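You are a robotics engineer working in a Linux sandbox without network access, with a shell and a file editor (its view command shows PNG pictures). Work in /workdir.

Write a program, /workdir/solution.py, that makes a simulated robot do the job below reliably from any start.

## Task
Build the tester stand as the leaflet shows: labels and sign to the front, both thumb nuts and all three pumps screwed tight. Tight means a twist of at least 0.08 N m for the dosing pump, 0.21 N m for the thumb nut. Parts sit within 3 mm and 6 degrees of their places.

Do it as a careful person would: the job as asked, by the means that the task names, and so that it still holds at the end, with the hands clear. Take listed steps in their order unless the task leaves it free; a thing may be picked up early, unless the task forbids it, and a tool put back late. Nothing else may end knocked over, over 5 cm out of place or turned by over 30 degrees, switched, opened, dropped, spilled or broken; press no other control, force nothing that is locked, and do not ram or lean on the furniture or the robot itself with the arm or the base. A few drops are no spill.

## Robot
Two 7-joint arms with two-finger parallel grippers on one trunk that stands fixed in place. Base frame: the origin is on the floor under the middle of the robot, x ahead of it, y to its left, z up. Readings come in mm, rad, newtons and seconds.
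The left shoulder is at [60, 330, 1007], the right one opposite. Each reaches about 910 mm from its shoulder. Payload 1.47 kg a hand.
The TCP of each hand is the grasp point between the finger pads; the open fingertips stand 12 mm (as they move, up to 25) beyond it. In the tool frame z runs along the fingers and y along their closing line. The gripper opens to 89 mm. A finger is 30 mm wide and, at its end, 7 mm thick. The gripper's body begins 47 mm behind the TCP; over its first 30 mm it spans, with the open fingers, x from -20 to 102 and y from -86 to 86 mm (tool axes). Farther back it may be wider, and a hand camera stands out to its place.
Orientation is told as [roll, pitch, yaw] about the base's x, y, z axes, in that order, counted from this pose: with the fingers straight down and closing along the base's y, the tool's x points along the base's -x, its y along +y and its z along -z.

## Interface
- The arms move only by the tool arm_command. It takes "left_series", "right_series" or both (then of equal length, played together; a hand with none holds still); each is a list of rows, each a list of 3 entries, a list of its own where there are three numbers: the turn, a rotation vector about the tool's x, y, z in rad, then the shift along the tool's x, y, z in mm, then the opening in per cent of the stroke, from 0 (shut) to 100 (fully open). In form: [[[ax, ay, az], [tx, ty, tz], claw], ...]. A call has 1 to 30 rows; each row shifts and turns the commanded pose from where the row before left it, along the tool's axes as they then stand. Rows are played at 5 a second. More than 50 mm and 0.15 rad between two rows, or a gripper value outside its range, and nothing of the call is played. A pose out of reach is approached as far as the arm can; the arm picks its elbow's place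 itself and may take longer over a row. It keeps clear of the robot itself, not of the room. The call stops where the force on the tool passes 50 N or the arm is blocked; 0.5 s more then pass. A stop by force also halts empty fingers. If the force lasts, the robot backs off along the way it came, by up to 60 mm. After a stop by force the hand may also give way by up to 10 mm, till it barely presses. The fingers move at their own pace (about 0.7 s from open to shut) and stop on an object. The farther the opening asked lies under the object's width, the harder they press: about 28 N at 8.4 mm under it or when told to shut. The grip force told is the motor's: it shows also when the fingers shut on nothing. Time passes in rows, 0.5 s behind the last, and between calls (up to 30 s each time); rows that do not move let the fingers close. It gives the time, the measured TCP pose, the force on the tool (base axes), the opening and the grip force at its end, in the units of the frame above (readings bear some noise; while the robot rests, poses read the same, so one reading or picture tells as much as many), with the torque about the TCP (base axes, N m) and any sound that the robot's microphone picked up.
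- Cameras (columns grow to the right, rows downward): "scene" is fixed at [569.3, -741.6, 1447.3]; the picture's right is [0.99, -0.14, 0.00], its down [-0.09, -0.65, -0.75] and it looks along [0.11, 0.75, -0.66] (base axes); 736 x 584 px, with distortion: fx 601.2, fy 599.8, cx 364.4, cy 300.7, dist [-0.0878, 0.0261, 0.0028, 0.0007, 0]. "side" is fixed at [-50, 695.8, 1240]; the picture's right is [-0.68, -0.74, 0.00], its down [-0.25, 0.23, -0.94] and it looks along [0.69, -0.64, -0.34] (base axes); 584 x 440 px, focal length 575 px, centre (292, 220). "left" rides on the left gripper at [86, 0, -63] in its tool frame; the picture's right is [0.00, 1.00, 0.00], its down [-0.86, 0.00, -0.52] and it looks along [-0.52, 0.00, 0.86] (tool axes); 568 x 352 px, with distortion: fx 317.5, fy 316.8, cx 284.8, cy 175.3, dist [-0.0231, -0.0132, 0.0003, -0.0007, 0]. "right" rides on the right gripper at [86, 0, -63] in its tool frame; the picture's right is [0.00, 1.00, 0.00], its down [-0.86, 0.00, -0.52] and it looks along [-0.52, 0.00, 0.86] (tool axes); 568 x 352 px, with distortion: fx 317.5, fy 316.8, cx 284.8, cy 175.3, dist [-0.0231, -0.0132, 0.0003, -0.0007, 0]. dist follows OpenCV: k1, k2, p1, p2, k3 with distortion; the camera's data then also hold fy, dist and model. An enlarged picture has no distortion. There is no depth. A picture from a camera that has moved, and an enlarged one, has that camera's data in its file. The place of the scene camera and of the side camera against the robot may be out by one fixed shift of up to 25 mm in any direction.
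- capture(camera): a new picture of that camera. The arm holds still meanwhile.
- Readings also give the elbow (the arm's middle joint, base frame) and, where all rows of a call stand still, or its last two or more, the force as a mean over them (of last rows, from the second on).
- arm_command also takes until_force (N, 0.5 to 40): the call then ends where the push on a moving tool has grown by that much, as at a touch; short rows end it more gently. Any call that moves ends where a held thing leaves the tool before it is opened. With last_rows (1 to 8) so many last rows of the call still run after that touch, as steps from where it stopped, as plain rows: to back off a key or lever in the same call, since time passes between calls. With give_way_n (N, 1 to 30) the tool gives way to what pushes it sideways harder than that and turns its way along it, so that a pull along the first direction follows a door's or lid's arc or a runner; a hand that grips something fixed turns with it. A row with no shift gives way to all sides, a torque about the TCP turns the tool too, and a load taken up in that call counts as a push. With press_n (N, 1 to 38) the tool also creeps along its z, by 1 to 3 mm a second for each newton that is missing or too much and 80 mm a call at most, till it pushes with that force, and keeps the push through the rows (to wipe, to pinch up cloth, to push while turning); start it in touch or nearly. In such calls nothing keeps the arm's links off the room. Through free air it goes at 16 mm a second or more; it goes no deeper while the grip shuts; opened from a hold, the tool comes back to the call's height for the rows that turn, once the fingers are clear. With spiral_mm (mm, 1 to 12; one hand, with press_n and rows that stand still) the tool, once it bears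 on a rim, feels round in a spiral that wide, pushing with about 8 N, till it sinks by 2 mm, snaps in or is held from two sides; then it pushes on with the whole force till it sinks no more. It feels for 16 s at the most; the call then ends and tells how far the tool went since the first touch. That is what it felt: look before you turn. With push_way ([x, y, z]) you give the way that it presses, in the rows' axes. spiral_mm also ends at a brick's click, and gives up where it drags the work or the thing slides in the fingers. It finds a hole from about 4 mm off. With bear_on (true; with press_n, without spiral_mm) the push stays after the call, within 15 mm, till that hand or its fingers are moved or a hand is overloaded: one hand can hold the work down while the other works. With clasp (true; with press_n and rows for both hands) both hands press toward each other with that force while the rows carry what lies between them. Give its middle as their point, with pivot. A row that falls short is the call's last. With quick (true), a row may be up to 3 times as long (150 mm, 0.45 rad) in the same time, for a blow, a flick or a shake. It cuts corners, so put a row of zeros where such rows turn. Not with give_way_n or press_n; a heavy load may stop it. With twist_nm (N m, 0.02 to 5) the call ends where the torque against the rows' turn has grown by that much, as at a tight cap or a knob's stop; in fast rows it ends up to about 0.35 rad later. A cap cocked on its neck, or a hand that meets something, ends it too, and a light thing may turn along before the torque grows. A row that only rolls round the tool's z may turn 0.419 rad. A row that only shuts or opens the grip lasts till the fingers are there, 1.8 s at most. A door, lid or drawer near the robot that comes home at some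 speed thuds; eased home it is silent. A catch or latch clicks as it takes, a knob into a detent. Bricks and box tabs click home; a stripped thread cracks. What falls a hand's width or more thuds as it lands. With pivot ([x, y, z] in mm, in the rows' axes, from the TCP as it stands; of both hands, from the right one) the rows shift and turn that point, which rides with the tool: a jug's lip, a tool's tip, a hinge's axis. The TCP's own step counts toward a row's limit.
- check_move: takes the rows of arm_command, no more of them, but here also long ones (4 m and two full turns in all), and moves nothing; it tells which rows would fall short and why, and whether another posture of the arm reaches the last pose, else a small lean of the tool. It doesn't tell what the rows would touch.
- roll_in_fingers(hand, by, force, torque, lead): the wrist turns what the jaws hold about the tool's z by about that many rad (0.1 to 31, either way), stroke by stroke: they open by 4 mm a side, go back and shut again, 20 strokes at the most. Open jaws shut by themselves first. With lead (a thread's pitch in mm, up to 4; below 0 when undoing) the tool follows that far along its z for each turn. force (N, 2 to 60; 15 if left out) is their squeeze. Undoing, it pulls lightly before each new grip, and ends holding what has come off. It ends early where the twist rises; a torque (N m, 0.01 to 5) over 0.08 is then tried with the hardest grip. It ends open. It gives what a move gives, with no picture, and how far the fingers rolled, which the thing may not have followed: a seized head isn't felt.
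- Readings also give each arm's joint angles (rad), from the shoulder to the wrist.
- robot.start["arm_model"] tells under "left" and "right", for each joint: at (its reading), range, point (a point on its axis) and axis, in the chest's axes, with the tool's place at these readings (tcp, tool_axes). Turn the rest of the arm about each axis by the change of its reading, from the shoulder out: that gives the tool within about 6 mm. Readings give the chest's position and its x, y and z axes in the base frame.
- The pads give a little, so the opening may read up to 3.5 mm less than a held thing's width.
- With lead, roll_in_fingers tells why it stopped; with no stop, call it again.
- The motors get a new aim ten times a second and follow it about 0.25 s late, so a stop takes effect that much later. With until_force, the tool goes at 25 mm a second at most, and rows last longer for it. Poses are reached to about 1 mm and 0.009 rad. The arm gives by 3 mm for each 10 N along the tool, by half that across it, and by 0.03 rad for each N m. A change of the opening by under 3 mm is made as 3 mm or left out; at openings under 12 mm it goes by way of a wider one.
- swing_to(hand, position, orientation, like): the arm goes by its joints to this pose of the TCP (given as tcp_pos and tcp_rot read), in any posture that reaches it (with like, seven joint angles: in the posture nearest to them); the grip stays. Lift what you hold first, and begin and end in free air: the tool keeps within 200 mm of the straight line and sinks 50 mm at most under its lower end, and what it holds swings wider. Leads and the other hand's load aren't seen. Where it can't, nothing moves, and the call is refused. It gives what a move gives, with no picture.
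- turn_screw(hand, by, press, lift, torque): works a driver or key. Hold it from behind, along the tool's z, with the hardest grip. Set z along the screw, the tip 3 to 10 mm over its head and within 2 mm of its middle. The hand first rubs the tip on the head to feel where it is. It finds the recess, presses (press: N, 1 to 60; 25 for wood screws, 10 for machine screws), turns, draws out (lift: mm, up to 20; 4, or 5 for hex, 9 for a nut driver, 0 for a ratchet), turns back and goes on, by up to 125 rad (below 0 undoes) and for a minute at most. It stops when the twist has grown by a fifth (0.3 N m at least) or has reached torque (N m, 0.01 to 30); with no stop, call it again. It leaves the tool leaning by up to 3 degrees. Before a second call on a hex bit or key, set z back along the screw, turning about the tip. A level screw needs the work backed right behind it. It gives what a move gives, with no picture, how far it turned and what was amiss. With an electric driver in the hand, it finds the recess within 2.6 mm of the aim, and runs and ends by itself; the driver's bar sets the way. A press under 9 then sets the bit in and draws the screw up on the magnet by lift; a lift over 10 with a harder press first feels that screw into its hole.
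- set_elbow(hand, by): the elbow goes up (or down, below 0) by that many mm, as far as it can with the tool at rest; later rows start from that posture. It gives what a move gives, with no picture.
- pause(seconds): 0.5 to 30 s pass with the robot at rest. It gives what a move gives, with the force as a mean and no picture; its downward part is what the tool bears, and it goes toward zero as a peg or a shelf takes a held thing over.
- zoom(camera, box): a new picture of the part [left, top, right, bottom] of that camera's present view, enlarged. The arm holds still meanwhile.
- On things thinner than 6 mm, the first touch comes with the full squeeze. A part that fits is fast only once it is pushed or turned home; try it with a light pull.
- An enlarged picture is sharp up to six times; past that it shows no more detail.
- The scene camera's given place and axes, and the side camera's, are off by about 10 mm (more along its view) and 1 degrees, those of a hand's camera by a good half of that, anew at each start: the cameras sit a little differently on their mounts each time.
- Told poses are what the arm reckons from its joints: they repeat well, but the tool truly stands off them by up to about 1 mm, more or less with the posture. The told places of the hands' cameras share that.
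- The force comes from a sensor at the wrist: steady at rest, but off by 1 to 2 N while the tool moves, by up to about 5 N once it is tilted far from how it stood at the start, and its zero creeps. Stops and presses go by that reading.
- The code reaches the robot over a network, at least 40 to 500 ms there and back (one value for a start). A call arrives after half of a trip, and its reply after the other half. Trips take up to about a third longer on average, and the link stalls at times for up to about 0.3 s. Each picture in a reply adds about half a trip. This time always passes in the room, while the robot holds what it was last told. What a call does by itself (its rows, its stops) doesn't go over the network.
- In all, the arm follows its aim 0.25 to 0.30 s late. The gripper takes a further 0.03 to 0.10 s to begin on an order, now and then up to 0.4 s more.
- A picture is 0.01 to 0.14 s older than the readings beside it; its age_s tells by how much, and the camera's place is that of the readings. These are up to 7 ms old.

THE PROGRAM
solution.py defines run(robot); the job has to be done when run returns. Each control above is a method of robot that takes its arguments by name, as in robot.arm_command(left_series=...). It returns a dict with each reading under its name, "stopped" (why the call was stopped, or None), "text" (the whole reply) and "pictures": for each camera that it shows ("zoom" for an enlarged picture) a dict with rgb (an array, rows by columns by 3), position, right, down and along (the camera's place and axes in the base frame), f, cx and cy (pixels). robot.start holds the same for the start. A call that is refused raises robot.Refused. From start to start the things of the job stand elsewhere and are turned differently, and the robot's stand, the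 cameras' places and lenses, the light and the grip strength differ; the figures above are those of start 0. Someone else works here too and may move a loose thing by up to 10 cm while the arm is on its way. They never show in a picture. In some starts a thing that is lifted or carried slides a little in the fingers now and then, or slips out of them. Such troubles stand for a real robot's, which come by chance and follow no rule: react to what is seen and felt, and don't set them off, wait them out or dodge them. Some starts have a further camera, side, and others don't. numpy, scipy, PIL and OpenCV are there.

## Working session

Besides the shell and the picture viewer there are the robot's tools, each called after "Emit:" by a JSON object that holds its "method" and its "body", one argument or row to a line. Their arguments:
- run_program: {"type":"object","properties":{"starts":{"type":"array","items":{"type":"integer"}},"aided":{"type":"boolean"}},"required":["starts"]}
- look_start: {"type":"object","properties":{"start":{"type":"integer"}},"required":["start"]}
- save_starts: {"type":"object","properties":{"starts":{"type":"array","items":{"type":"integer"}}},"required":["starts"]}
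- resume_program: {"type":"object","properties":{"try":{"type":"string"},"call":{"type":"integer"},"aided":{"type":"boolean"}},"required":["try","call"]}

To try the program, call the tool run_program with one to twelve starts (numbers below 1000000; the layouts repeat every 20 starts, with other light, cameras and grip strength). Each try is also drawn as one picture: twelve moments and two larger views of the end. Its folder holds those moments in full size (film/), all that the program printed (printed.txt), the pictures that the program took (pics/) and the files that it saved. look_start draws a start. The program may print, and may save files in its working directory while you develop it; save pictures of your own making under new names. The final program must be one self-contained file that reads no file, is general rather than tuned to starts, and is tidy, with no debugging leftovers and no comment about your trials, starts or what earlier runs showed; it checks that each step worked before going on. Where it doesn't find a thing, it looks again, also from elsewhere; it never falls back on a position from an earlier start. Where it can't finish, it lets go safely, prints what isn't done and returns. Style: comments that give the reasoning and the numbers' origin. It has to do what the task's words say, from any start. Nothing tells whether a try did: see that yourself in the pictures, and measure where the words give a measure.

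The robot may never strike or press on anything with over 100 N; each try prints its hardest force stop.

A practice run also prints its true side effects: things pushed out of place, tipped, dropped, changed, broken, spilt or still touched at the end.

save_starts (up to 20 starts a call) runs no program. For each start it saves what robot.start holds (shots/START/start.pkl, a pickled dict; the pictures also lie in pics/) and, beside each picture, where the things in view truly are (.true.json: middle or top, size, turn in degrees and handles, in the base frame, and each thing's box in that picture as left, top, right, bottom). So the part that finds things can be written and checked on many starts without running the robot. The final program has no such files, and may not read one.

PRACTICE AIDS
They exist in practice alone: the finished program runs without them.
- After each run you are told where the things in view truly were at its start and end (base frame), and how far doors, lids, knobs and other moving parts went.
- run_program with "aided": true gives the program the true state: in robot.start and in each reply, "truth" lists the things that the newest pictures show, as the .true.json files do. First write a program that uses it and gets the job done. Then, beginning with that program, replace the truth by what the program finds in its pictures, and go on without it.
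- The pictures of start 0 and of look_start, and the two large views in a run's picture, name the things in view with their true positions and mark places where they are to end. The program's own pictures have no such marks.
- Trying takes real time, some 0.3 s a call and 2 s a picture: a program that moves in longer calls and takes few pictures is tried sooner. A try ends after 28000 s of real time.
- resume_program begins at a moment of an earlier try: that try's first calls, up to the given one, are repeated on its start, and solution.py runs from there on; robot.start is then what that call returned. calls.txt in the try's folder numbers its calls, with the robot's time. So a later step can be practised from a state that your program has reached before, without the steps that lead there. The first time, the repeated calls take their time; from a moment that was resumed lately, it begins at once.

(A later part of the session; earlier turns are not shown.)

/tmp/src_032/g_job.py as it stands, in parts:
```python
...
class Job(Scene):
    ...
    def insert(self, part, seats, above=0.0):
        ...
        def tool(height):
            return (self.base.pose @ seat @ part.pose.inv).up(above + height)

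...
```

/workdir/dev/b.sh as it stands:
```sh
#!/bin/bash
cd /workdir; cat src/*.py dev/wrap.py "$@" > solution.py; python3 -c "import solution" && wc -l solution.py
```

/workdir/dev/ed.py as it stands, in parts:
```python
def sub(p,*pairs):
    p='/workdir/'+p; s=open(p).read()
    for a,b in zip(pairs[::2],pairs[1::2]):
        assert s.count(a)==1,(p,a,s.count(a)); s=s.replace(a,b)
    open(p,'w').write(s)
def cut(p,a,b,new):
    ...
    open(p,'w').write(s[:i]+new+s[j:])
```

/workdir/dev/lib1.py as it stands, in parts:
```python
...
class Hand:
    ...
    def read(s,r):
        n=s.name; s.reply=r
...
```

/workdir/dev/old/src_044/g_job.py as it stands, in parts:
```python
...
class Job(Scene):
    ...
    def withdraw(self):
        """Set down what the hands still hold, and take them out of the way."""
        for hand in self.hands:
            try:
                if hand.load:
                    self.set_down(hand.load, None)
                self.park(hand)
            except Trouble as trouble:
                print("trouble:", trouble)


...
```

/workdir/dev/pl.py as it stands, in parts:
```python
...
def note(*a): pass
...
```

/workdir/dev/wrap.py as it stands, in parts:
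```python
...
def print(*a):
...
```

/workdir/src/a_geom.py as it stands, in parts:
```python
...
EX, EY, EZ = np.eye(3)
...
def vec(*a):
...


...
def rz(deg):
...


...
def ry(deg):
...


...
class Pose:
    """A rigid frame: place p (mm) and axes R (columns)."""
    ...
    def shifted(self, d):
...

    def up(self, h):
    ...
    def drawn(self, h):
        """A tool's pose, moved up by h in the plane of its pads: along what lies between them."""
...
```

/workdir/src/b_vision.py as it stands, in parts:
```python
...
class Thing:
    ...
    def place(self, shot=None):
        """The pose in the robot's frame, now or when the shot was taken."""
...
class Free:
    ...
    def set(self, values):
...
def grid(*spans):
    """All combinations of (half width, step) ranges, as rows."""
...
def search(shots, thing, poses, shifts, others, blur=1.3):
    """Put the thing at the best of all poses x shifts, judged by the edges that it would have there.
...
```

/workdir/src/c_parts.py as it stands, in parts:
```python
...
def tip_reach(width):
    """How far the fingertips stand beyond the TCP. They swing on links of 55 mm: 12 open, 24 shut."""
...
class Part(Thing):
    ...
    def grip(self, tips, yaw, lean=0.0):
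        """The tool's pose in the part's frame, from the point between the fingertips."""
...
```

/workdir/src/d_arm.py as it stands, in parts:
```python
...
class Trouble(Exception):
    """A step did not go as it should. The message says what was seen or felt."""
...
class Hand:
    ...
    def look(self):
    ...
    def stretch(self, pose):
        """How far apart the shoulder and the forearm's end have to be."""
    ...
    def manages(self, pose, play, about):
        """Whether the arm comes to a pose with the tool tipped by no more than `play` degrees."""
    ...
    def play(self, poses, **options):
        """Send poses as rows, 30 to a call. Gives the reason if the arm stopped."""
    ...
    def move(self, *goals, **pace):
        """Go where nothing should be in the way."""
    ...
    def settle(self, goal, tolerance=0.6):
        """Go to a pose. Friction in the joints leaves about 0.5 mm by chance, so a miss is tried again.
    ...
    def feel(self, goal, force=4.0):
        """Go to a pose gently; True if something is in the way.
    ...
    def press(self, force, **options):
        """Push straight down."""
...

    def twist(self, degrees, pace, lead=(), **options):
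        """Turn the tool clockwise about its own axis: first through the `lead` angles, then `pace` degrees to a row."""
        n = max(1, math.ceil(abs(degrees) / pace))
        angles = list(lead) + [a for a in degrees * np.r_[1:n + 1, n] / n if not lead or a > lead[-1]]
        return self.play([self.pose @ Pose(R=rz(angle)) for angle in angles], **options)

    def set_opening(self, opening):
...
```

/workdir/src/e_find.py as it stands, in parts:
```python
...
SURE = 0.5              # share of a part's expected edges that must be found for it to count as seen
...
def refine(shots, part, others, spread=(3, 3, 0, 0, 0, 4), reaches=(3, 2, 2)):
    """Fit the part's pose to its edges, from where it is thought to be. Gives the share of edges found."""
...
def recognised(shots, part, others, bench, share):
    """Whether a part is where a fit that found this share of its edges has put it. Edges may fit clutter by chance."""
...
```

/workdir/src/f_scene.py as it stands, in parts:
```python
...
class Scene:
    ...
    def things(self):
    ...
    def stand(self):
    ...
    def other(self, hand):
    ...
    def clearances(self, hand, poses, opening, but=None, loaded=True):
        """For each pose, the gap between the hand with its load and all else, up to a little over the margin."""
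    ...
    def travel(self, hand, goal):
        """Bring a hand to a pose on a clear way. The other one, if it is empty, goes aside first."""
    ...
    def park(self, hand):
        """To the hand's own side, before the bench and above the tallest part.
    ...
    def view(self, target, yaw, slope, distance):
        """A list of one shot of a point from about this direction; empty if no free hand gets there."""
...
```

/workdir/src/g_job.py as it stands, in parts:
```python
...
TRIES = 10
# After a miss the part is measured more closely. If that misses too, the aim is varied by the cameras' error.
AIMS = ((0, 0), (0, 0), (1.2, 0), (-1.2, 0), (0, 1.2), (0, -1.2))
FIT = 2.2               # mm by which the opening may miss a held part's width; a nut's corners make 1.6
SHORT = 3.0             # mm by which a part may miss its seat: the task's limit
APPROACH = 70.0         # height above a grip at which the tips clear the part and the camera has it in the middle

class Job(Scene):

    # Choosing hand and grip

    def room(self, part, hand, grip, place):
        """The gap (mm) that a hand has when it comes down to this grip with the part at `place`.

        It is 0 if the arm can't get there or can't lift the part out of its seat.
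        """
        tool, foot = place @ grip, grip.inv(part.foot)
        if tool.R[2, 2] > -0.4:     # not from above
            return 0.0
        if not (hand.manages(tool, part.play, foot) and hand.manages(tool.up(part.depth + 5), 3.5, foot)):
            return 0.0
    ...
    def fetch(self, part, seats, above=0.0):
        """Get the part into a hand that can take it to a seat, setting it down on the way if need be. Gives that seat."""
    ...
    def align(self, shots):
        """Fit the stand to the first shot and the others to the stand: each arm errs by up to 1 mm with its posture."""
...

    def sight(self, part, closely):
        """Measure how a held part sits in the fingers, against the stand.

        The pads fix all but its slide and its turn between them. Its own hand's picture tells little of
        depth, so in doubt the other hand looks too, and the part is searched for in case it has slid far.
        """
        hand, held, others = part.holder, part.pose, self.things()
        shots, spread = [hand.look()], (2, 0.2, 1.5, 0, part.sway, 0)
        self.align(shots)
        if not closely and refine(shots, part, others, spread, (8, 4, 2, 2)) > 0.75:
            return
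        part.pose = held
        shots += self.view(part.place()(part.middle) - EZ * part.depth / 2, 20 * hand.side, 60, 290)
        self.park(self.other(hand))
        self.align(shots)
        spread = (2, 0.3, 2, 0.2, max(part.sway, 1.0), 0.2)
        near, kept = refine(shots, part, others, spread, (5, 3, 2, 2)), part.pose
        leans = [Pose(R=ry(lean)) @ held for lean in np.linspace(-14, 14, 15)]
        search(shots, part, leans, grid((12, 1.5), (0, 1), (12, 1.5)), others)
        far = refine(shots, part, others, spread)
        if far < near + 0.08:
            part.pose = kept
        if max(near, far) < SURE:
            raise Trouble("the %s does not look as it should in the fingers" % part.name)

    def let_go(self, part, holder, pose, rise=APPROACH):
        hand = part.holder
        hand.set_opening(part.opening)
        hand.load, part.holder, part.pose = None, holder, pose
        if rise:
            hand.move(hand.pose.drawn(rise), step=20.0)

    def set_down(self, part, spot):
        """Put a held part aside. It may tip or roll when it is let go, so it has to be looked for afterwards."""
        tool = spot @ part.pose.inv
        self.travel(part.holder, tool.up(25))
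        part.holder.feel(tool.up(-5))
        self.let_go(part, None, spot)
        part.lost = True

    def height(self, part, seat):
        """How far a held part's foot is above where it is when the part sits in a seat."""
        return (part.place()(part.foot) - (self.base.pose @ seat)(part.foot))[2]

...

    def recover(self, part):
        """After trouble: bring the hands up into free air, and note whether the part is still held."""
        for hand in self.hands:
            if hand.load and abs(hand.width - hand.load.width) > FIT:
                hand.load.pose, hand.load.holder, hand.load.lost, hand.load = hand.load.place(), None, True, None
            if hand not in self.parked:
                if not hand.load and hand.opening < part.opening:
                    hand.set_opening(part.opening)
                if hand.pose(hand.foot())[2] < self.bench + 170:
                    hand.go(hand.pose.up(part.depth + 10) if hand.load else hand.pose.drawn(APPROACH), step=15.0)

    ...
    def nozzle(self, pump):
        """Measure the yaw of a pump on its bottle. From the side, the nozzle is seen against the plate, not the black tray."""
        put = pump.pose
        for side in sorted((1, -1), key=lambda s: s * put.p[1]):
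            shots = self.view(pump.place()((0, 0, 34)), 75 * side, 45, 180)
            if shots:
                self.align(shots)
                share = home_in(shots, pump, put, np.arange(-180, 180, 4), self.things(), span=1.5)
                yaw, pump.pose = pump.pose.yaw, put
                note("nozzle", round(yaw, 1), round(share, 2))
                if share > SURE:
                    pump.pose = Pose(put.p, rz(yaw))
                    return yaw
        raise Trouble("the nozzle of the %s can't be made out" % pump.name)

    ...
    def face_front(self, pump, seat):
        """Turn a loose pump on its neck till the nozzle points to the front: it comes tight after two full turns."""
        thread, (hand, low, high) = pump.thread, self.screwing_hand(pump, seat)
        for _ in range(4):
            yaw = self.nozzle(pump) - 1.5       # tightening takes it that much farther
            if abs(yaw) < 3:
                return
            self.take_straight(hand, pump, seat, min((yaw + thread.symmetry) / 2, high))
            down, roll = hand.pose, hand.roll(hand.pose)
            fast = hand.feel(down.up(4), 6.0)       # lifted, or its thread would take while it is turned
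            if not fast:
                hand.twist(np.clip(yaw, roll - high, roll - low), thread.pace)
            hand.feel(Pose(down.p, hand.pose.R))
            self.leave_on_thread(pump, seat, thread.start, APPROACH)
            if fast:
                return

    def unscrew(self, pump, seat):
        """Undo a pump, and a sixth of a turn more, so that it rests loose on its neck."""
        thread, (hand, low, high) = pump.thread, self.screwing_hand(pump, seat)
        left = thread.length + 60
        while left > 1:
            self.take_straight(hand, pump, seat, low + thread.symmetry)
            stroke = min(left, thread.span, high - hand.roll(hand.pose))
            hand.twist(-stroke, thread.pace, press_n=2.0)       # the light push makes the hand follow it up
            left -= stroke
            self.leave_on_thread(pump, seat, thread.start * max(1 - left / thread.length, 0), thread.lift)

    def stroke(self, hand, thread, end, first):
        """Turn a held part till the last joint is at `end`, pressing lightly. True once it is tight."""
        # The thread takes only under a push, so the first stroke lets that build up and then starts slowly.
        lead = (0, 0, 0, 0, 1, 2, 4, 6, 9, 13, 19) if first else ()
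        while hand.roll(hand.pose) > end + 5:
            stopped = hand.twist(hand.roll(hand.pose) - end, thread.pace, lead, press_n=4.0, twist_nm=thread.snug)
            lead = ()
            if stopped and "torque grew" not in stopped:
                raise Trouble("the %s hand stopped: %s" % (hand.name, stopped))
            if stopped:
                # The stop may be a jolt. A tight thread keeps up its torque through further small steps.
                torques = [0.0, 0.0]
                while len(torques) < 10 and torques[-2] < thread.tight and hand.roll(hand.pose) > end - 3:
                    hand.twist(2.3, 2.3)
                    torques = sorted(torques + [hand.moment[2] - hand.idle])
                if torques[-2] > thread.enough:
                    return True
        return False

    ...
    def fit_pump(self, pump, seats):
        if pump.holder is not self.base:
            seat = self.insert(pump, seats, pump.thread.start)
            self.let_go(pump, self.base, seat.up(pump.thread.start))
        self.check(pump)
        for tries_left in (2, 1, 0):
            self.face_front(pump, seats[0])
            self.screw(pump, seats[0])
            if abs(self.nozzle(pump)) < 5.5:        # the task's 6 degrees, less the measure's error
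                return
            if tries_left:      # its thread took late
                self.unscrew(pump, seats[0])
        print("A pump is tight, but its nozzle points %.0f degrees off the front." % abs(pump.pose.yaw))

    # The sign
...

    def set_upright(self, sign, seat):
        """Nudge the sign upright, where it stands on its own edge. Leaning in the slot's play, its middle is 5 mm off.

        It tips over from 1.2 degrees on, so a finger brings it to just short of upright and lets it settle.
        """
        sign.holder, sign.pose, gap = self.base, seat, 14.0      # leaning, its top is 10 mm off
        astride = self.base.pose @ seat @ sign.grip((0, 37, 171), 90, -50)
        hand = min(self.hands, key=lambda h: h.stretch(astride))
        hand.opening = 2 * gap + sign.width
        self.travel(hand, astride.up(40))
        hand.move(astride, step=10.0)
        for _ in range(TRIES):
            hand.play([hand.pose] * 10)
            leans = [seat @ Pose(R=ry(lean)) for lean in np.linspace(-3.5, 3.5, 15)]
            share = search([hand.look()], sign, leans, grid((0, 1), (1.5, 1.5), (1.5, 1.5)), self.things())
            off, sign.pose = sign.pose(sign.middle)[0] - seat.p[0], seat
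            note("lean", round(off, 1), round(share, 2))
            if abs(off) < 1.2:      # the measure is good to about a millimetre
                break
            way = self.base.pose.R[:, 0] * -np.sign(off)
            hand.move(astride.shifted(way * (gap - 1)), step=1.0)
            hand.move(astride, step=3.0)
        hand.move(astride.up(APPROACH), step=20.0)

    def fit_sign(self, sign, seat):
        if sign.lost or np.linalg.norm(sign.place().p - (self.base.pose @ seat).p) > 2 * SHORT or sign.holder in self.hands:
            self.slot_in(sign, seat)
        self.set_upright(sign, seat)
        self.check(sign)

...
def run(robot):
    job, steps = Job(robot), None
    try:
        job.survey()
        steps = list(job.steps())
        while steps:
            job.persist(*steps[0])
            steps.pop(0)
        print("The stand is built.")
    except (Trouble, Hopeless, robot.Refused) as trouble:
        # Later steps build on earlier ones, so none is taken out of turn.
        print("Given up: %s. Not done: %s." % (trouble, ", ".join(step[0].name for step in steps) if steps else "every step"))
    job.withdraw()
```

Emit:
{"method": "run_program", "body": {
  "starts": [0,1,2,3],
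  "aided": true
}}

```text
start 0: the program ran to its end; ended at 599 s after 259 calls; force stops 0; side effects: none; picture: runs/062_start0/film.png
truly, at the start (base frame, mm): tester bottle middle [586.0, 307.0, 792.0], turned -70.0 degrees; tester bottle middle [567.0, 406.0, 792.0], turned -103.0 degrees; tester bottle middle [568.0, 216.0, 792.0], turned -81.0 degrees; locking plate middle [685.0, 330.0, 758.0], turned -90.0 degrees; drip tray middle [638.0, -281.0, 749.0], turned -87.0 degrees; tester sign middle [770.0, 290.0, 841.0], turned -90.0 degrees; dosing pump middle [748.0, -230.0, 812.0], turned -90.0 degrees; dosing pump middle [748.0, -300.0, 812.0], turned -90.0 degrees; dosing pump middle [748.0, -370.0, 812.0], turned -90.0 degrees; thumb nut middle [558.0, -235.0, 748.0], turned -74.0 degrees; thumb nut middle [586.0, -297.0, 748.0], turned -90.0 degrees
truly, at the end (base frame, mm): tester bottle middle [586.0, 307.0, 792.0], turned -70.0 degrees; tester bottle middle [567.0, 406.0, 792.0], turned -103.0 degrees; tester bottle middle [568.0, 216.0, 792.0], turned -81.0 degrees; locking plate middle [685.0, 330.0, 758.0], turned -90.0 degrees; drip tray middle [638.0, -281.0, 749.0], turned -87.0 degrees; tester sign middle [752.0, 0.0, 849.0], turned -90.0 degrees; dosing pump middle [748.0, -230.0, 812.0], turned -90.0 degrees; dosing pump middle [748.0, -300.0, 812.0], turned -90.0 degrees; dosing pump middle [748.0, -370.0, 812.0], turned -90.0 degrees; thumb nut middle [558.0, -235.0, 748.0], turned -74.0 degrees; thumb nut middle [586.0, -297.0, 748.0], turned -90.0 degrees; tester stand base middle [700.0, 0.0, 801.0], turned -90.0 degrees; leaflet middle [1039.0, -78.0, 873.0], turned -84.0 degrees
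11 1 2>2>2(2.1) 2>5 2>2>2(1.7) 2>5
11 2 3>3>3(2.9) 3>5 3>3>3(2.5) 3>5
13 1 2>5 3>5 2>2>2(2.5) 3>5
13 2 3>5 4>5 3>5 3>5
9 2 2>2>2(1.7) 3>5 2>2>2(1.7) 3>5
9 3.5 2>5 3>5 2>5 3>5
calls 204 shots 20 wall 434

start 1: the program ran to its end; ended at 786 s after 280 calls; force stops 0; side effects: none; picture: runs/062_start1/film.png
truly, at the start (base frame, mm): tester bottle middle [608.0, 303.0, 792.0], turned -88.0 degrees; tester bottle middle [572.0, 406.0, 792.0], turned -137.0 degrees; tester bottle middle [577.0, 151.0, 792.0], turned -111.0 degrees; locking plate middle [685.0, 330.0, 758.0], turned -90.0 degrees; drip tray middle [664.0, -268.0, 749.0], turned -91.0 degrees; tester sign middle [770.0, 290.0, 841.0], turned -90.0 degrees; dosing pump middle [748.0, -230.0, 812.0], turned -90.0 degrees; dosing pump middle [748.0, -300.0, 812.0], turned -90.0 degrees; dosing pump middle [748.0, -370.0, 812.0], turned -90.0 degrees; thumb nut middle [583.0, -94.0, 748.0], turned -74.0 degrees; thumb nut middle [550.0, -201.0, 748.0], turned -91.0 degrees
truly, at the end (base frame, mm): tester bottle middle [608.0, 303.0, 792.0], turned -88.0 degrees; tester bottle middle [572.0, 406.0, 792.0], turned -137.0 degrees; tester bottle middle [577.0, 151.0, 792.0], turned -111.0 degrees; locking plate middle [685.0, 330.0, 758.0], turned -90.0 degrees; drip tray middle [664.0, -268.0, 749.0], turned -91.0 degrees; tester sign middle [752.0, -1.0, 849.0], turned -90.0 degrees; dosing pump middle [748.0, -230.0, 812.0], turned -90.0 degrees; dosing pump middle [748.0, -300.0, 812.0], turned -90.0 degrees; dosing pump middle [748.0, -370.0, 812.0], turned -90.0 degrees; thumb nut middle [583.0, -94.0, 748.0], turned -74.0 degrees; thumb nut middle [550.0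, -201.0, 748.0], turned -91.0 degrees; tester stand base middle [700.0, 0.0, 801.0], turned -90.0 degrees; leaflet middle [998.0, 82.0, 873.0], turned -99.0 degrees
11 1 2>2>2(2.1) 2>5 2>2>2(1.7) 2>5
11 2 2>2>2(2.1) 3>5 2>2>2(2.1) 3>5
13 1 3>3>3(2.5) 3>3>3(2.9) 3>3>3(2.5) 3>5
13 2 3>5 3>5 3>3>3(3.3) 3>5
9 2 2>2>2(1.7) 2>2>2(2.1) 2>2>2(2.1) 2>5
9 3.5 3>3>3(2.5) 3>5 3>5 3>5
calls 220 shots 27 wall 556

start 2: the program ran to its end; ended at 712 s after 274 calls; force stops 0; side effects: none; picture: runs/062_start2/film.png
truly, at the start (base frame, mm): tester bottle middle [580.0, 296.0, 792.0], turned -68.0 degrees; tester bottle middle [542.0, 411.0, 792.0], turned -118.0 degrees; tester bottle middle [553.0, 110.0, 792.0], turned -99.0 degrees; locking plate middle [685.0, 330.0, 758.0], turned -90.0 degrees; drip tray middle [615.0, -262.0, 749.0], turned -104.0 degrees; tester sign middle [770.0, 290.0, 841.0], turned -90.0 degrees; dosing pump middle [748.0, -230.0, 812.0], turned -90.0 degrees; dosing pump middle [748.0, -300.0, 812.0], turned -90.0 degrees; dosing pump middle [748.0, -370.0, 812.0], turned -90.0 degrees; thumb nut middle [542.0, -121.0, 748.0], turned -97.0 degrees; thumb nut middle [535.0, -291.0, 748.0], turned -105.0 degrees
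truly, at the end (base frame, mm): tester bottle middle [580.0, 296.0, 792.0], turned -68.0 degrees; tester bottle middle [542.0, 411.0, 792.0], turned -118.0 degrees; tester bottle middle [553.0, 110.0, 792.0], turned -99.0 degrees; locking plate middle [685.0, 330.0, 758.0], turned -90.0 degrees; drip tray middle [615.0, -262.0, 749.0], turned -104.0 degrees; tester sign middle [752.0, 0.0, 849.0], turned -90.0 degrees; dosing pump middle [748.0, -230.0, 812.0], turned -90.0 degrees; dosing pump middle [748.0, -300.0, 812.0], turned -90.0 degrees; dosing pump middle [748.0, -370.0, 812.0], turned -90.0 degrees; thumb nut middle [542.0, -121.0, 748.0], turned -97.0 degrees; thumb nut middle [535.0, -291.0, 748.0], turned -105.0 degrees; tester stand base middle [700.0, 0.0, 801.0], turned -90.0 degrees; leaflet middle [1045.0, 23.0, 873.0], turned -100.0 degrees
11 1 2>2>2(2.1) 2>2>2(2.1) 2>2>2(2.1) 2>5
11 2 3>3>3(2.5) 3>5 3>5 3>5
13 1 3>3>3(2.5) 3>3>3(2.9) 2>3>3(2.5) 3>5
13 2 3>5 4>5 3>5 4>5
9 2 2>2>2(1.7) 2>5 2>2>2(2.1) 3>5
9 3.5 3>3>3(2.5) 3>5 2>3>3(2.5) 3>5
calls 215 shots 25 wall 502

start 3: the program ran to its end; ended at 713 s after 268 calls; force stops 0; side effects: none; picture: runs/062_start3/film.png
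truly, at the start (base frame, mm): tester bottle middle [586.0, 312.0, 792.0], turned -93.0 degrees; tester bottle middle [540.0, 410.0, 792.0], turned -113.0 degrees; tester bottle middle [560.0, 209.0, 792.0], turned -81.0 degrees; locking plate middle [685.0, 330.0, 758.0], turned -90.0 degrees; drip tray middle [611.0, -264.0, 749.0], turned -87.0 degrees; tester sign middle [770.0, 290.0, 841.0], turned -90.0 degrees; dosing pump middle [748.0, -230.0, 812.0], turned -90.0 degrees; dosing pump middle [748.0, -300.0, 812.0], turned -90.0 degrees; dosing pump middle [748.0, -370.0, 812.0], turned -90.0 degrees; thumb nut middle [548.0, -218.0, 748.0], turned -116.0 degrees; thumb nut middle [543.0, -270.0, 748.0], turned -105.0 degrees; tester stand base middle [700.0, 0.0, 801.0], turned -90.0 degrees
truly, at the end (base frame, mm): tester bottle middle [586.0, 312.0, 792.0], turned -93.0 degrees; tester bottle middle [540.0, 410.0, 792.0], turned -113.0 degrees; tester bottle middle [560.0, 209.0, 792.0], turned -81.0 degrees; locking plate middle [685.0, 330.0, 758.0], turned -90.0 degrees; drip tray middle [611.0, -264.0, 749.0], turned -87.0 degrees; tester sign middle [752.0, -1.0, 849.0], turned -90.0 degrees; dosing pump middle [748.0, -230.0, 812.0], turned -90.0 degrees; dosing pump middle [748.0, -300.0, 812.0], turned -90.0 degrees; dosing pump middle [748.0, -370.0, 812.0], turned -90.0 degrees; thumb nut middle [548.0, -218.0, 748.0], turned -116.0 degrees; thumb nut middle [543.0, -270.0, 748.0], turned -105.0 degrees; tester stand base middle [700.0, 0.0, 801.0], turned -90.0 degrees; leaflet middle [988.0, 24.0, 873.0], turned -86.0 degrees
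11 1 2>2>2(1.7) 2>5 2>5 2>5
11 2 2>2>2(2.1) 3>5 3>5 3>5
13 1 2>3>3(2.1) 3>5 3>3>3(2.5) 3>3>3(2.9)
13 2 2>2>2(1.7) 3>5 3>5 3>5
9 2 2>2>2(1.7) 2>5 2>2>2(1.7) 2>2>2(2.1)
9 3.5 3>5 3>5 3>5 3>5
calls 211 shots 23 wall 499
```

```bash
cd /workdir; cat dev/com3.py; cat dev/h1.py; cat dev/ed.py; cat runs/052_start130/printed.txt; cat runs/05[45]_start130/printed.txt
```

```text
exec(open('/workdir/dev/com2.py').read())
def note(*a): print(*a)
class FakeRobot:
    start=pickle.load(open('/workdir/shots/0/start.pkl','rb'))
def setstate(job,st):
    H={h.name:h for h in job.hands}; H['base']=job.base; H[None]=None
    for h,(p,R,w,o,mp,mR,pk) in zip(job.hands,st['hands']):
        h.pose=Pose(p,R); h.width=w; h.opening=o; h.mount=Pose(mp,mR); h.load=None
    for q,(pose,who,lost,lab) in zip([job.base]+job.parts,st['parts']):
        q.pose=None if pose is None else Pose(*pose); q.holder=H[who]; q.lost=lost
        if lab is not None: q.label.drawn=lab
        if who in('left','right'): H[who].load=q
    job.bench=st['bench']
    for h,o in zip(job.hands,st.get('offs',[np.zeros(3)]*2)): h.shoulder=h.shoulder+o-h.offset; h.offset=o
    job.parked={h for h,x in zip(job.hands,st['hands']) if x[6]}
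    if st['fix']:
        keep=[(q,q.pose) for q in job.parts]
        for q in job.parts: q.pose=Pose(np.random.rand(3))
        job.set_fixtures()
        for q,p in keep: q.pose=p
        for f,p in zip(job.fixtures,st['fix']): f.pose=Pose(*p)
        job.plate.home=job.fixtures[0].pose; job.sign.home=job.fixtures[1].pose
_C={}
def logof(run):
    if run not in _C:
        _C[run]=pickle.load(open(f'/workdir/runs/{run}/log.pkl','rb'))
        for f in sorted(glob.glob(f'/workdir/runs/{run}/log[0-9]*.pkl')): _C[run][0].extend(pickle.load(open(f,'rb')))
    return _C[run]
def at(run,i):
    """job and shot at shot i"""
    L,CK=logof(run); n,hn,st,pic,tr=L[i]; job=Job(FakeRobot); setstate(job,st)
    if pic['rgb'].ndim<3: pic=dict(pic,rgb=cv2.imdecode(pic['rgb'],1))
    return job,Shot(pic,job.hands[hn=='right'])
def show(run,ids,out='pics/m.png',cols=2,wires=True,size=(852,528)):
    ims=[]
    for i in ids:
        j,s=at(run,i); ims.append(wire(s,[t for t in j.things() if t.tone is not None] if wires else [],sc=2))
    mont(ims,out,cols=cols,labels=list(ids),flip=False,size=size)

# practice harness: let go of carried parts at random points, to exercise the recovery
import random
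_DROPS = {}
_PLAN = dict(P={'drip tray': .4, 'bottle': .35, 'locking plate': .8, 'thumb nut': .8}, STEPS=7, FIRST=0)
_travel = Scene.travel
def _travel2(self, hand, goal):
    part = hand.load
    if part and not _DROPS:
        random.seed(repr(self.bottles['green'].home) + repr(hand.mount.p))
    if part and part not in _DROPS:
        p = [v for k, v in _PLAN['P'].items() if k in part.name]
        _DROPS[part] = bool(p) and random.random() < p[0]
    if not (part and _DROPS[part]):
        return _travel(self, hand, goal)
    _DROPS[part] = False
    cmd = hand.robot.arm_command
    class R:
        Refused = hand.robot.Refused
        def __getattr__(s, n): return getattr(real, n)
        def arm_command(s, **k):
            rows = k[hand.name + '_series']; i = random.randrange(max(1, len(rows) - 2)); claw = rows[0][2]
            hand.robot = real
            cmd(**{hand.name + '_series': rows[:i] + [[a, b, 100] for a, b, _ in rows[i:i + 2]]})
            cmd(**{hand.name + '_series': [[[0, 0, 0], [0, 0, 0], 100]] * 3})
            r = dict(cmd(**{hand.name + '_series': [[[0, 0, 0], [0, 0, 0], claw]]}))
            r['stopped'] = 'HARNESS drop at %s' % np.round(r[hand.name + '_tcp_pos'])
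            return r
    real = hand.robot; hand.robot = R()
    try: return _travel(self, hand, goal)
    finally: hand.robot = real
Scene.travel = _travel2
_steps = Job.steps
Job.steps = lambda self: list(_steps(self))[:_PLAN['STEPS']]
_loc = Scene.locate
def _loc2(self, part):
    _loc(self, part); _print('[%d] found' % _N[0], part.name, part.pose, np.round(part.pose.R[:, 2], 1))
Scene.locate = _loc2
def sub(p,*pairs):
    p='/workdir/'+p; s=open(p).read()
    for a,b in zip(pairs[::2],pairs[1::2]):
        assert s.count(a)==1,(p,a,s.count(a)); s=s.replace(a,b)
    open(p,'w').write(s)
def cut(p,a,b,new):
    p='/workdir/'+p; s=open(p).read(); assert s.count(a)==1,(a,s.count(a)); i=s.index(a); j=s.index(b,i+1) if b else len(s)
    open(p,'w').write(s[:i]+new+s[j:])
trouble: the green bottle does not look as it should in the fingers
trouble: the green bottle stopped 30.5 mm above its seat
trouble: the green bottle stopped 31.2 mm above its seat
trouble: the green bottle stopped 32.6 mm above its seat
trouble: the green bottle stopped 13.4 mm above its seat
trouble: the green bottle stopped 15.7 mm above its seat
trouble: the green bottle stopped 12.1 mm above its seat
trouble: the green bottle stopped 18.1 mm above its seat
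trouble: the green bottle stopped 17.3 mm above its seat
trouble: the green bottle stopped 17.3 mm above its seat
Given up: the green bottle could not be fitted. Not done: green bottle, locking plate, thumb nut, thumb nut, dosing pump, dosing pump, dosing pump, sign.
{'left_tcp_pos': [569.4, 420.7, 850.2], 'left_tcp_rot': [0.003, 0.276, 2.56], 'left_wrist_force': [-0.4, 0.0, -1.8], 'left_moment': [0.0, -0.05, 0.0], 'left_width': 42.8, 'left_gripper_force': 27.8, 'left_elbow': [194.0, 263.9, 1263.7]}
{'left_tcp_pos': [705.1, -0.3, 875.2], 'left_tcp_rot': [0.0, 0.281, 3.141], 'left_wrist_force': [-0.5, -0.2, -1.8], 'left_moment': [0.03, -0.03, 0.01], 'left_width': 42.8, 'left_gripper_force': 27.8, 'left_elbow': [231.0, 117.9, 1125.7]}
```

```bash
cd /workdir; cat runs/04[34]_*/printed.txt runs/05[023]_*/printed.txt | grep -i "trouble\|given\|GAVE" | sed 's/^\[[0-9]*\] //; s/[-0-9.]\+/N/g; s/\(yellow\|green\|orange\) //; s/\(left\|right\) hand/X hand/g' | cut -c1-110 | sort | uniq -c | sort -rn; grep -l "does not look as it should in" runs/*/printed.txt | xargs grep -c "does not look as it should in"; ls runs/04[34]_*/printed.txt runs/05[023]_*/printed.txt | wc -l
```

```text
     25 trouble: no hand can bring the bottle from where it is to its place
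     18 trouble: no hand can bring the dosing pump from where it is to its place
     14 trouble: the fingers shut to N mm on the locking plate
     11 trouble: the bottle stopped N mm above its seat
      9 trouble: the thumb nut does not come tight
      9 trouble: the sign is not in its seat
      9 trouble: no hand can take the thumb nut where it is
      9 trouble: no hand can bring the locking plate from where it is to its place
      7 trouble: the X hand stopped: stopped in row N (X hand): the held thing left the tool; the commanded po
      6 trouble: the fingers met something above the drip tray
      6 trouble: no hand can bring the drip tray from where it is to its place
      5 trouble: the fingers shut to N mm on the drip tray
      5 trouble: the X hand stopped: HARNESS drop at [ N N  N]
      4 trouble: the thumb nut is not where it was
      4 trouble: the X hand stopped: stopped in row N (X hand): the held thing left the tool; the commanded pose is no
      4 trouble: the X hand stopped: stopped in row N (X hand): the held thing left the tool; the commanded pose
      4 trouble: the X hand stopped: HARNESS drop at [N N N]
      4 trouble: the X hand stopped: HARNESS drop at [N  N N]
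      3 trouble: the fingers shut to N mm on the thumb nut
      2 trouble: the fingers met something above the dosing pump
      2 trouble: the fingers met something above the bottle
      2 trouble: the X hand stopped: stopped in row N (X hand): the held thing left the tool; the commanded pos
      2 Given up: the bottle could not be fittedN Not done: yellow bottle, green bottle, locking plate, thumb n
      2 GAVE UP the thumb nut could not be fitted
      1 trouble: the fingers met something above the thumb nut
      1 trouble: the bottle does not look as it should in the fingers
      1 trouble: the X hand stopped: stopped in row N (X hand): the held thing left the tool; the commanded p
      1 trouble: the X hand stopped: HARNESS drop at [N   N N]
      1 trouble: the X hand stopped: HARNESS drop at [ N N N]
      1 trouble: the X hand stopped: HARNESS drop at [ N  N N]
      1 Given up: the locking plate could not be fittedN Not done: locking plate, thumb nut, thumb nut, dosing pump, d
      1 Given up: the drip tray could not be fittedN Not done: drip tray, bottle, yellow bottle, green bottle, 
      1 Given up: the dosing pump could not be fittedN Not done: dosing pump, dosing pumpN
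      1 Given up: the dosing pump could not be fittedN Not done: dosing pump, dosing pump, dosing pumpN
      1 Given up: the bottle is nowhere to be seenN Not done: orange bottle, yellow bottle, green bottle, locki
      1 Given up: the bottle could not be fittedN Not done: green bottle, locking plate, thumb nut, thumb nut, dosing 
      1 Given up: the bottle could not be fittedN Not done: green bottle, locking plate, thumb nut, thumb nut, d
      1 GAVE UP the locking plate could not be fitted
runs/048_start72/printed.txt:1
runs/052_start130/printed.txt:1
48
```

```bash
cd /workdir; cat > /tmp/drops.py <<'E'
import re,glob,collections
steps=collections.Counter(); drops=collections.Counter()
for f in sorted(glob.glob('/workdir/runs/0*/trace.txt')):
    run=f.split('/')[3]; cur=None; L=open(f).read().split('\n')
    for i,l in enumerate(L):
        if '==== STEP' in l: cur=re.sub('yellow |green |orange ','',l.split('STEP ')[1].split(' call')[0]); steps[cur]+=1
        if 'STOP' in l and 'left the tool' in l and cur:
            drops[cur]+=1; print(run,cur,re.search(r'\(.*?\)',l)[0], l.split()[0], re.search(r'row \d+',l)[0], re.search(r'n=\d+',l)[0])
print(steps); print(drops)
E
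python3 /tmp/drops.py; grep -l "left the tool" runs/04[34]_*/printed.txt runs/052_*/printed.txt | tr '\n' ' '
```

```text
runs/043_start67/printed.txt runs/043_start68/printed.txt runs/044_start77/printed.txt runs/044_start80/printed.txt runs/044_start81/printed.txt runs/052_start125/printed.txt runs/052_start128/printed.txt runs/052_start129/printed.txt Traceback (most recent call last):
  File "/tmp/drops.py", line 6, in <module>
    if '==== STEP' in l: cur=re.sub('yellow |green |orange ','',l.split('STEP ')[1].split(' call')[0]); steps[cur]+=1
                                                                ~~~~~~~~~~~~~~~~^^^
IndexError: list index out of range
```

```bash
cd /workdir; sed -i "s/if '==== STEP' in l:/if '==== STEP ' in l:/" /tmp/drops.py; python3 /tmp/drops.py | tail -45; for f in $(grep -l "left the tool" runs/04[34]_*/printed.txt runs/052_*/printed.txt); do echo $f; cut -c1-100 $f | uniq -c | head -5; done
```

```text
029_start41 bottle (600.5, 99.4, 873.3; yaw -106.3, tilt 16.0) 60 row 4 n=14
033_start50 locking plate (650.8, 241.5, 903.7; yaw 90.1, tilt 19.7) 113 row 9 n=22
033_start52 locking plate (650.5, 192.7, 903.1; yaw 90.1, tilt 19.9) 111 row 11 n=21
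033_start52 locking plate (643.6, 170.5, 897.1; yaw 87.6, tilt 20.0) 132 row 4 n=14
043_start67 drip tray (573.8, -30.7, 811.2; yaw 90.0, tilt 0.1) 32 row 19 n=22
043_start67 bottle (609.6, 230.7, 876.8; yaw 110.2, tilt 15.9) 102 row 5 n=14
043_start67 bottle (658.6, 77.6, 877.9; yaw 90.0, tilt 15.9) 116 row 12 n=14
043_start68 thumb nut (643.7, 74.6, 871.8; yaw -180.0, tilt 0.2) 224 row 5 n=9
044_start77 thumb nut (540.7, -250.7, 798.7; yaw 179.8, tilt 0.2) 190 row 8 n=9
044_start77 thumb nut (543.5, -62.1, 795.1; yaw 180.0, tilt 0.2) 204 row 7 n=10
044_start80 thumb nut (610.0, -265.2, 920.9; yaw -179.9, tilt 0.0) 140 row 8 n=17
044_start81 drip tray (648.0, -236.8, 786.6; yaw -90.9, tilt 0.2) 38 row 5 n=5
044_start81 drip tray (646.0, -236.9, 868.0; yaw -91.1, tilt 0.3) 52 row 4 n=17
044_start81 thumb nut (549.1, -200.8, 917.0; yaw 179.6, tilt 0.1) 162 row 5 n=15
050_start108 bottle (607.4, 195.0, 876.4; yaw 87.6, tilt 15.7) 115 row 6 n=14
050_start108 bottle (647.4, 20.8, 875.8; yaw 179.2, tilt 16.2) 159 row 17 n=21
051_start113 thumb nut (529.5, -308.0, 797.5; yaw -179.8, tilt 0.1) 243 row 8 n=9
051_start113 thumb nut (587.7, -251.3, 838.6; yaw 108.8, tilt 0.3) 280 row 7 n=21
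053_start122 thumb nut (670.0, -162.1, 894.2; yaw 179.9, tilt 0.2) 131 row 8 n=10
053_start127 thumb nut (576.8, -65.6, 806.8; yaw 134.6, tilt 45.0) 223 row 8 n=26
Counter({'bottle': 239, 'dosing pump': 157, 'thumb nut': 145, 'drip tray': 82, 'locking plate': 78, 'sign': 48})
Counter({'thumb nut': 9, 'bottle': 5, 'locking plate': 3, 'drip tray': 3})
runs/043_start67/printed.txt
      1 [32] trouble: the right hand stopped: stopped in row 19 (right hand): the held thing left the tool; 
      1 [102] trouble: the left hand stopped: stopped in row 5 (left hand): the held thing left the tool; th
      1 [116] trouble: the left hand stopped: stopped in row 12 (left hand): the held thing left the tool; t
      1 [146] trouble: the fingers shut to 55.1 mm on the locking plate
      1 calls 524 shots 68 wall 1225
runs/043_start68/printed.txt
      1 [135] trouble: the fingers shut to 14.4 mm on the thumb nut
      1 [224] trouble: the left hand stopped: stopped in row 5 (left hand): the held thing left the tool; th
      1 [230] trouble: no hand can take the thumb nut where it is
      1 [234] trouble: no hand can take the thumb nut where it is
      1 [238] trouble: no hand can take the thumb nut where it is
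runs/044_start77/printed.txt
      1 [190] trouble: the right hand stopped: stopped in row 8 (right hand): the held thing left the tool; 
      1 [204] trouble: the right hand stopped: stopped in row 7 (right hand): the held thing left the tool; 
      1 calls 525 shots 65 wall 1275
runs/044_start80/printed.txt
      1 [31] trouble: the fingers met something above the drip tray
      1 [140] trouble: the right hand stopped: stopped in row 8 (right hand): the held thing left the tool; 
      1 calls 489 shots 60 wall 1178
runs/044_start81/printed.txt
      1 [38] trouble: the right hand stopped: stopped in row 5 (right hand): the held thing left the tool; t
      1 [52] trouble: the right hand stopped: stopped in row 4 (right hand): the held thing left the tool; t
      1 [162] trouble: the right hand stopped: stopped in row 5 (right hand): the held thing left the tool; 
      1 [260] trouble: the thumb nut does not come tight
      1 [336] trouble: the thumb nut does not come tight
runs/052_start125/printed.txt
      1 trouble: the right hand stopped: stopped in row 6 (right hand): the held thing left the tool; the co
      1 trouble: the sign is not in its seat
      1 The stand is built.
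runs/052_start128/printed.txt
      1 trouble: the left hand stopped: stopped in row 6 (left hand): the held thing left the tool; the comm
      1 The stand is built.
runs/052_start129/printed.txt
      1 trouble: the left hand stopped: stopped in row 11 (left hand): the held thing left the tool; the com
      1 trouble: the right hand stopped: stopped in row 4 (right hand): the held thing left the tool; the co
      1 trouble: the sign is not in its seat
      1 The stand is built.
```

```bash
cd /workdir; cp -r src dev/old/src_062; python3 - <<'E'
exec(open('/workdir/dev/ed.py').read())
sub('src/d_arm.py',
'''    def twist(self, degrees, pace, lead=(), **options):
        """Turn the tool clockwise about its own axis: first through the `lead` angles, then `pace` degrees to a row."""
        n = max(1, math.ceil(abs(degrees) / pace))
        angles = list(lead) + [a for a in degrees * np.r_[1:n + 1, n] / n if not lead or a > lead[-1]]
        return self.play([self.pose @ Pose(R=rz(angle)) for angle in angles], **options)
''',
'''    def twist(self, degrees, pace, wait=0, **options):
        """Turn the tool clockwise about its own axis, `pace` degrees to a row, after `wait` rows that stand still."""
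        n = max(1, math.ceil(abs(degrees) / pace))
        return self.play([self.pose @ Pose(R=rz(degrees * k / n)) for k in [0] * wait + [*range(1, n + 1), n]], **options)
''')
cut('src/g_job.py','    def sight(self, part, closely):','    def let_go(',
'''    def sight(self, part, closely):
        """Measure how a held part sits in the fingers, against the stand.

        The pads fix all but its slide and its turn between them. Its own hand's picture tells little of
        depth, so in doubt the other hand looks too, and the part is searched for in case it has slid far.
        """
        hand, held, others = part.holder, part.pose, self.things()
        shots, spread = [hand.look()], (2, 0.2, 1.5, 0, part.sway, 0)
        self.align(shots)
        if not closely and refine(shots, part, others, spread, (8, 4, 2, 2)) > 0.75:
            return
        part.pose = held
        for yaw, slope, distance in ((20, 60, 290), (20, 72, 340), (50, 50, 340), (50, 35, 400)):
            if len(shots) == 1:
                shots += self.view(part.place()(part.middle) - EZ * part.depth / 2, yaw * hand.side, slope, distance)
        self.park(self.other(hand))
        self.align(shots)
        spread = (2, 0.3, 2, 0.2, max(part.sway, 1.0), 0.2)
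        best, kept = refine(shots, part, others, spread, (5, 3, 2, 2)), part.pose
        # A little first, then as far as the pads, 36 mm long, can keep it. The wider search has to fit clearly better.
        for stages in (((14, 12, 1.5),), ((48, 36, 3.0), (4, 4.5, 1.5))):
            part.pose = held
            for angle, slide, step in stages:
                leans = [Pose(R=ry(lean)) @ part.pose for lean in grid((angle, step * 4 / 3))[:, 0]]
                search(shots, part, leans, grid((slide, step), (0, 1), (slide, step)), others, blur=0.85 * step)
            share = refine(shots, part, others, spread)
            if share > best + 0.08 and recognised(shots, part, others, self.bench, share):
                best, kept = share, part.pose
        part.pose = kept
        if not recognised(shots, part, others, self.bench, best):
            part.pose, part.misses = held, part.misses + 1
            raise Trouble("the %s does not look as it should in the fingers" % part.name)
        if np.linalg.norm(kept(part.corners) - held(part.corners), axis=1).max() > 12:      # the way has to be planned anew
            raise Trouble("the %s has slid in the fingers" % part.name)

''')
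cut('src/g_job.py','    def height(self, part, seat):','    def recover(',
'''    def put_aside(self, part):
        """Put a held part down wherever there is room."""
        spots = self.spots(part) + [part.home] * (part.fixture > 0)
        self.set_down(part, max(spots, key=lambda spot: min(self.room(part, part.holder, part.pose.inv, spot), 1.5)))

    def height(self, part, seat):
        """How far a held part's foot is above where it is when the part sits in a seat."""
        return (part.place()(part.foot) - (self.base.pose @ seat)(part.foot))[2]

    def lower(self, part, seat, tool):
        """Bring a held part down into a seat, the tool toward this pose, and make sure that it has got there."""
        hand = part.holder
        hand.feel(tool)
        if self.height(part, seat) > part.rim / 2:      # it bears on a rim: the seats have 1 mm of play at most
            note("spiral", part.name, round(self.height(part, seat), 1))
            hand.press(6.0, spiral_mm=3.0)
        short = self.height(part, seat)
        note("short", part.name, round(short, 1))
        if short > part.rim / 2:
            part.misses += 1
            raise Trouble("the %s stopped %.1f mm above its seat" % (part.name, short))

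    def insert(self, part, seats, above=0.0):
        """Fetch a part and lower it into one of the seats, or onto a thread that takes `above` it. Gives the seat."""
        if part.holder in self.hands and part.misses % 3 == 2:      # a new grip may do what this one doesn't
            self.put_aside(part)
        seat = self.fetch(part, seats, above)
        hand = part.holder

        def tool(height):
            return (self.base.pose @ seat @ part.pose.inv).shifted(vec(*AIMS[part.misses % len(AIMS)], above + height))

        self.travel(hand, tool(part.depth + 30))        # high enough for a part that has slid down in the fingers
        self.sight(part, closely=part.misses > 0)
        hand.settle(tool(part.depth + 3))
        self.lower(part, seat.up(above), tool(-3))
        return seat

''')
sub('src/g_job.py',
'''        """Measure the yaw of a pump on its bottle. From the side, the nozzle is seen against the plate, not the black tray."""
''','''        """Measure the yaw of a pump on its bottle, from the nozzle's side: end on, it is black against black."""
''',
'''(0, 0, 34)), 75 * side, 45, 180)''','''(0, 0, 34)), put.yaw + 75 * side, 45, 180)''',
'''            hand.feel(Pose(down.p, hand.pose.R))
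''','''            self.lower(pump, seat.up(thread.start), Pose(down.p, hand.pose.R))
''',
'''"""Undo a pump, and a sixth of a turn more,''','''"""Undo a pump, and an eighth of a turn more,''',
'''thread.length + 60''','''thread.length + 45''',
'''        # The thread takes only under a push, so the first stroke lets that build up and then starts slowly.
        lead = (0, 0, 0, 0, 1, 2, 4, 6, 9, 13, 19) if first else ()
''','''        wait = 4 * first        # the thread takes only under a push, which has to build up
''',
'''thread.pace, lead, press_n=4.0, twist_nm=thread.snug)
            lead = ()
''','''thread.pace, wait, press_n=4.0, twist_nm=thread.snug)
            wait = 0
''',
'''        for tries_left in (2, 1, 0):
''','''        for tries_left in reversed(range(6)):
''',
'''            if abs(self.nozzle(pump)) < 5.5:        # the task's 6 degrees, less the measure's error
''','''            if abs(self.nozzle(pump)) < 5:      # the task's 6 degrees, less the measure's error
''',
'''        print("A pump is tight, but its nozzle points %.0f degrees off the front." % abs(pump.pose.yaw))
''','''        self.flaws.append("a pump's nozzle points %.0f degrees off the front" % abs(pump.pose.yaw))
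''',
'''class Job(Scene):

''','''class Job(Scene):
    def __init__(self, robot):
        super().__init__(robot)
        self.flaws = []         # what is amiss but doesn't hold up the later steps

''',
'''        print("The stand is built.")
''','''        print("All parts are in, but %s." % "; ".join(job.flaws) if job.flaws else "The stand is built.")
''',
'''                part = hand.load
                if part:
                    spots = [part.home] * (part.fixture > 0) + self.spots(part)
                    self.set_down(part, max(spots, key=lambda s: min(self.room(part, hand, part.pose.inv, s), 1.5)))
''','''                if hand.load:
                    self.put_aside(hand.load)
''')
cut('src/g_job.py','    def set_upright(','    def fit_sign(',
'''    def set_upright(self, sign, seat):
        """Nudge the sign upright. Where its foot has slid across the slot's play, it leans with its middle 5 mm off.

        A finger brings it to just short of upright, from where it sinks against the other wall. That may
        jolt its foot across again, so it is measured after each nudge.
        """
        sign.holder, sign.pose, gap = self.base, seat, 14.0      # leaning, its top is 10 mm off
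        astride = self.base.pose @ seat @ sign.grip((0, 37, 171), 90, -50)
        hand = min(self.hands, key=lambda h: h.stretch(astride))
        hand.opening = 2 * gap + sign.width
        self.travel(hand, astride.up(40))
        hand.move(astride, step=10.0)
        for short in (1.0, 1.5, 0.5, 0.0, 2.0, -0.5) * 3:       # varied by the arm's error
            hand.play([hand.pose] * 10)
            leans = [seat @ Pose(R=ry(lean)) for lean in np.linspace(-3.5, 3.5, 29)]
            share = search([hand.look()], sign, leans, grid((0, 1), (1.5, 1.5), (1.5, 1.5)), self.things())
            off, sign.pose = sign.pose(sign.middle)[0] - seat.p[0], seat
            note("lean", round(off, 1), round(share, 2))
            if abs(off) < SHORT - 1.2:      # the measure is good to about a millimetre
                break
            way = self.base.pose.R[:, 0] * -np.sign(off)
            hand.move(astride.shifted(way * (gap - short)), step=1.0)
            hand.move(astride, step=3.0)
        hand.move(astride.up(APPROACH), step=20.0)

''')
E
grep -n "share = search" src/g_job.py; dev/b.sh
```

```text
522:            share = search([hand.look()], sign, leans, grid((0, 1), (1.5, 1.5), (1.5, 1.5)), self.things())
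2223 solution.py
```

```bash
cd /workdir; python3 - <<'E'
exec(open('/workdir/dev/ed.py').read())
sub('src/g_job.py',
'''# After a miss the part is measured more closely. If that misses too, the aim is varied by the cameras' error.
AIMS = ((0, 0), (0, 0), (1.2, 0), (-1.2, 0), (0, 1.2), (0, -1.2))
''','',
'''        if not recognised(shots, part, others, self.bench, best):
            part.pose, part.misses''','''        if best < SURE:
            part.pose, part.misses''',
'''        if part.holder in self.hands and part.misses % 3 == 2:      # a new grip may do what this one doesn't
            self.put_aside(part)
''','''        if part.holder in self.hands and part.misses % 3 == 2:      # a new grip may do what this one has twice failed in
            part.misses += 1
            self.put_aside(part)
''',
'''.shifted(vec(*AIMS[part.misses % len(AIMS)], above + height))''','''.up(above + height)''',
'''        spots = self.spots(part) + [part.home] * (part.fixture > 0)
''','''        spots = [part.home] * (part.fixture > 0) + self.spots(part)
''',
'''        """Put a held part down wherever there is room."""''','''        """Put a held part back into its fixture, or else wherever there is room."""''',
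'''        self.travel(part.holder, tool.up(25))
''','''        self.travel(part.holder, tool.up(25 + part.depth * (spot is part.home)))
''',
'''        """Put a held part aside. It may tip''','''        """Stand a held part on a spot. It may tip''')
E
cat > dev/h2.py <<'E'

# practice harness: take parts with a grip that differs from the one that the program believes, as after a slide
import random
_DONE = set()
_SIZE = {'drip tray': (6, 12), 'bottle': (19, 30), 'locking plate': (4, 12), 'thumb nut': (8, 15), 'dosing pump': (8, 10), 'sign': (12, 10)}
_pick0 = Job.pick
def _pick(self, part, hand, grip):
    if not _DONE: random.seed(repr(self.bottles['green'].home) + repr(hand.mount.p))
    first = part not in _DONE; _DONE.add(part)
    if not first or random.random() > 0.6: return _pick0(self, part, hand, grip)
    slide, turn_ = [v for k, v in _SIZE.items() if k in part.name][0]
    for _ in range(30):
        s, a = random.uniform(0.3, 1) * slide, random.uniform(-1, 1) * turn_ * (random.random() < .6)
        pad = Pose((0, 0, tip_reach(part.width) - 8))
        g = (grip @ pad @ Pose(R=ry(a)) @ pad.inv).up(s)
        tool = part.place() @ g
        if hand.manages(tool, 0.3, EZ) and hand.manages(tool.up(part.depth + 8), 3, EZ) and self.clearances(hand, [tool.drawn(h) for h in (0, 25, 50)], part.opening, part, loaded=False).min() > 0.8: break
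    else: return _pick0(self, part, hand, grip)
    _pick0(self, part, hand, g)
    part.pose = grip.inv; _TRUE[part] = g.inv
    print('HARNESS', part.name, 'slide %.0f turn %.0f' % (s, a))
Job.pick = _pick
_TRUE = {}
_sight0 = Job.sight
def _sight(self, part, closely):
    try: _sight0(self, part, closely)
    finally:
        if part in _TRUE: note('SIGHT error', part.name, _TRUE[part].inv @ part.pose)
Job.sight = _sight
E
dev/b.sh dev/h2.py
```

```text
2251 solution.py
```

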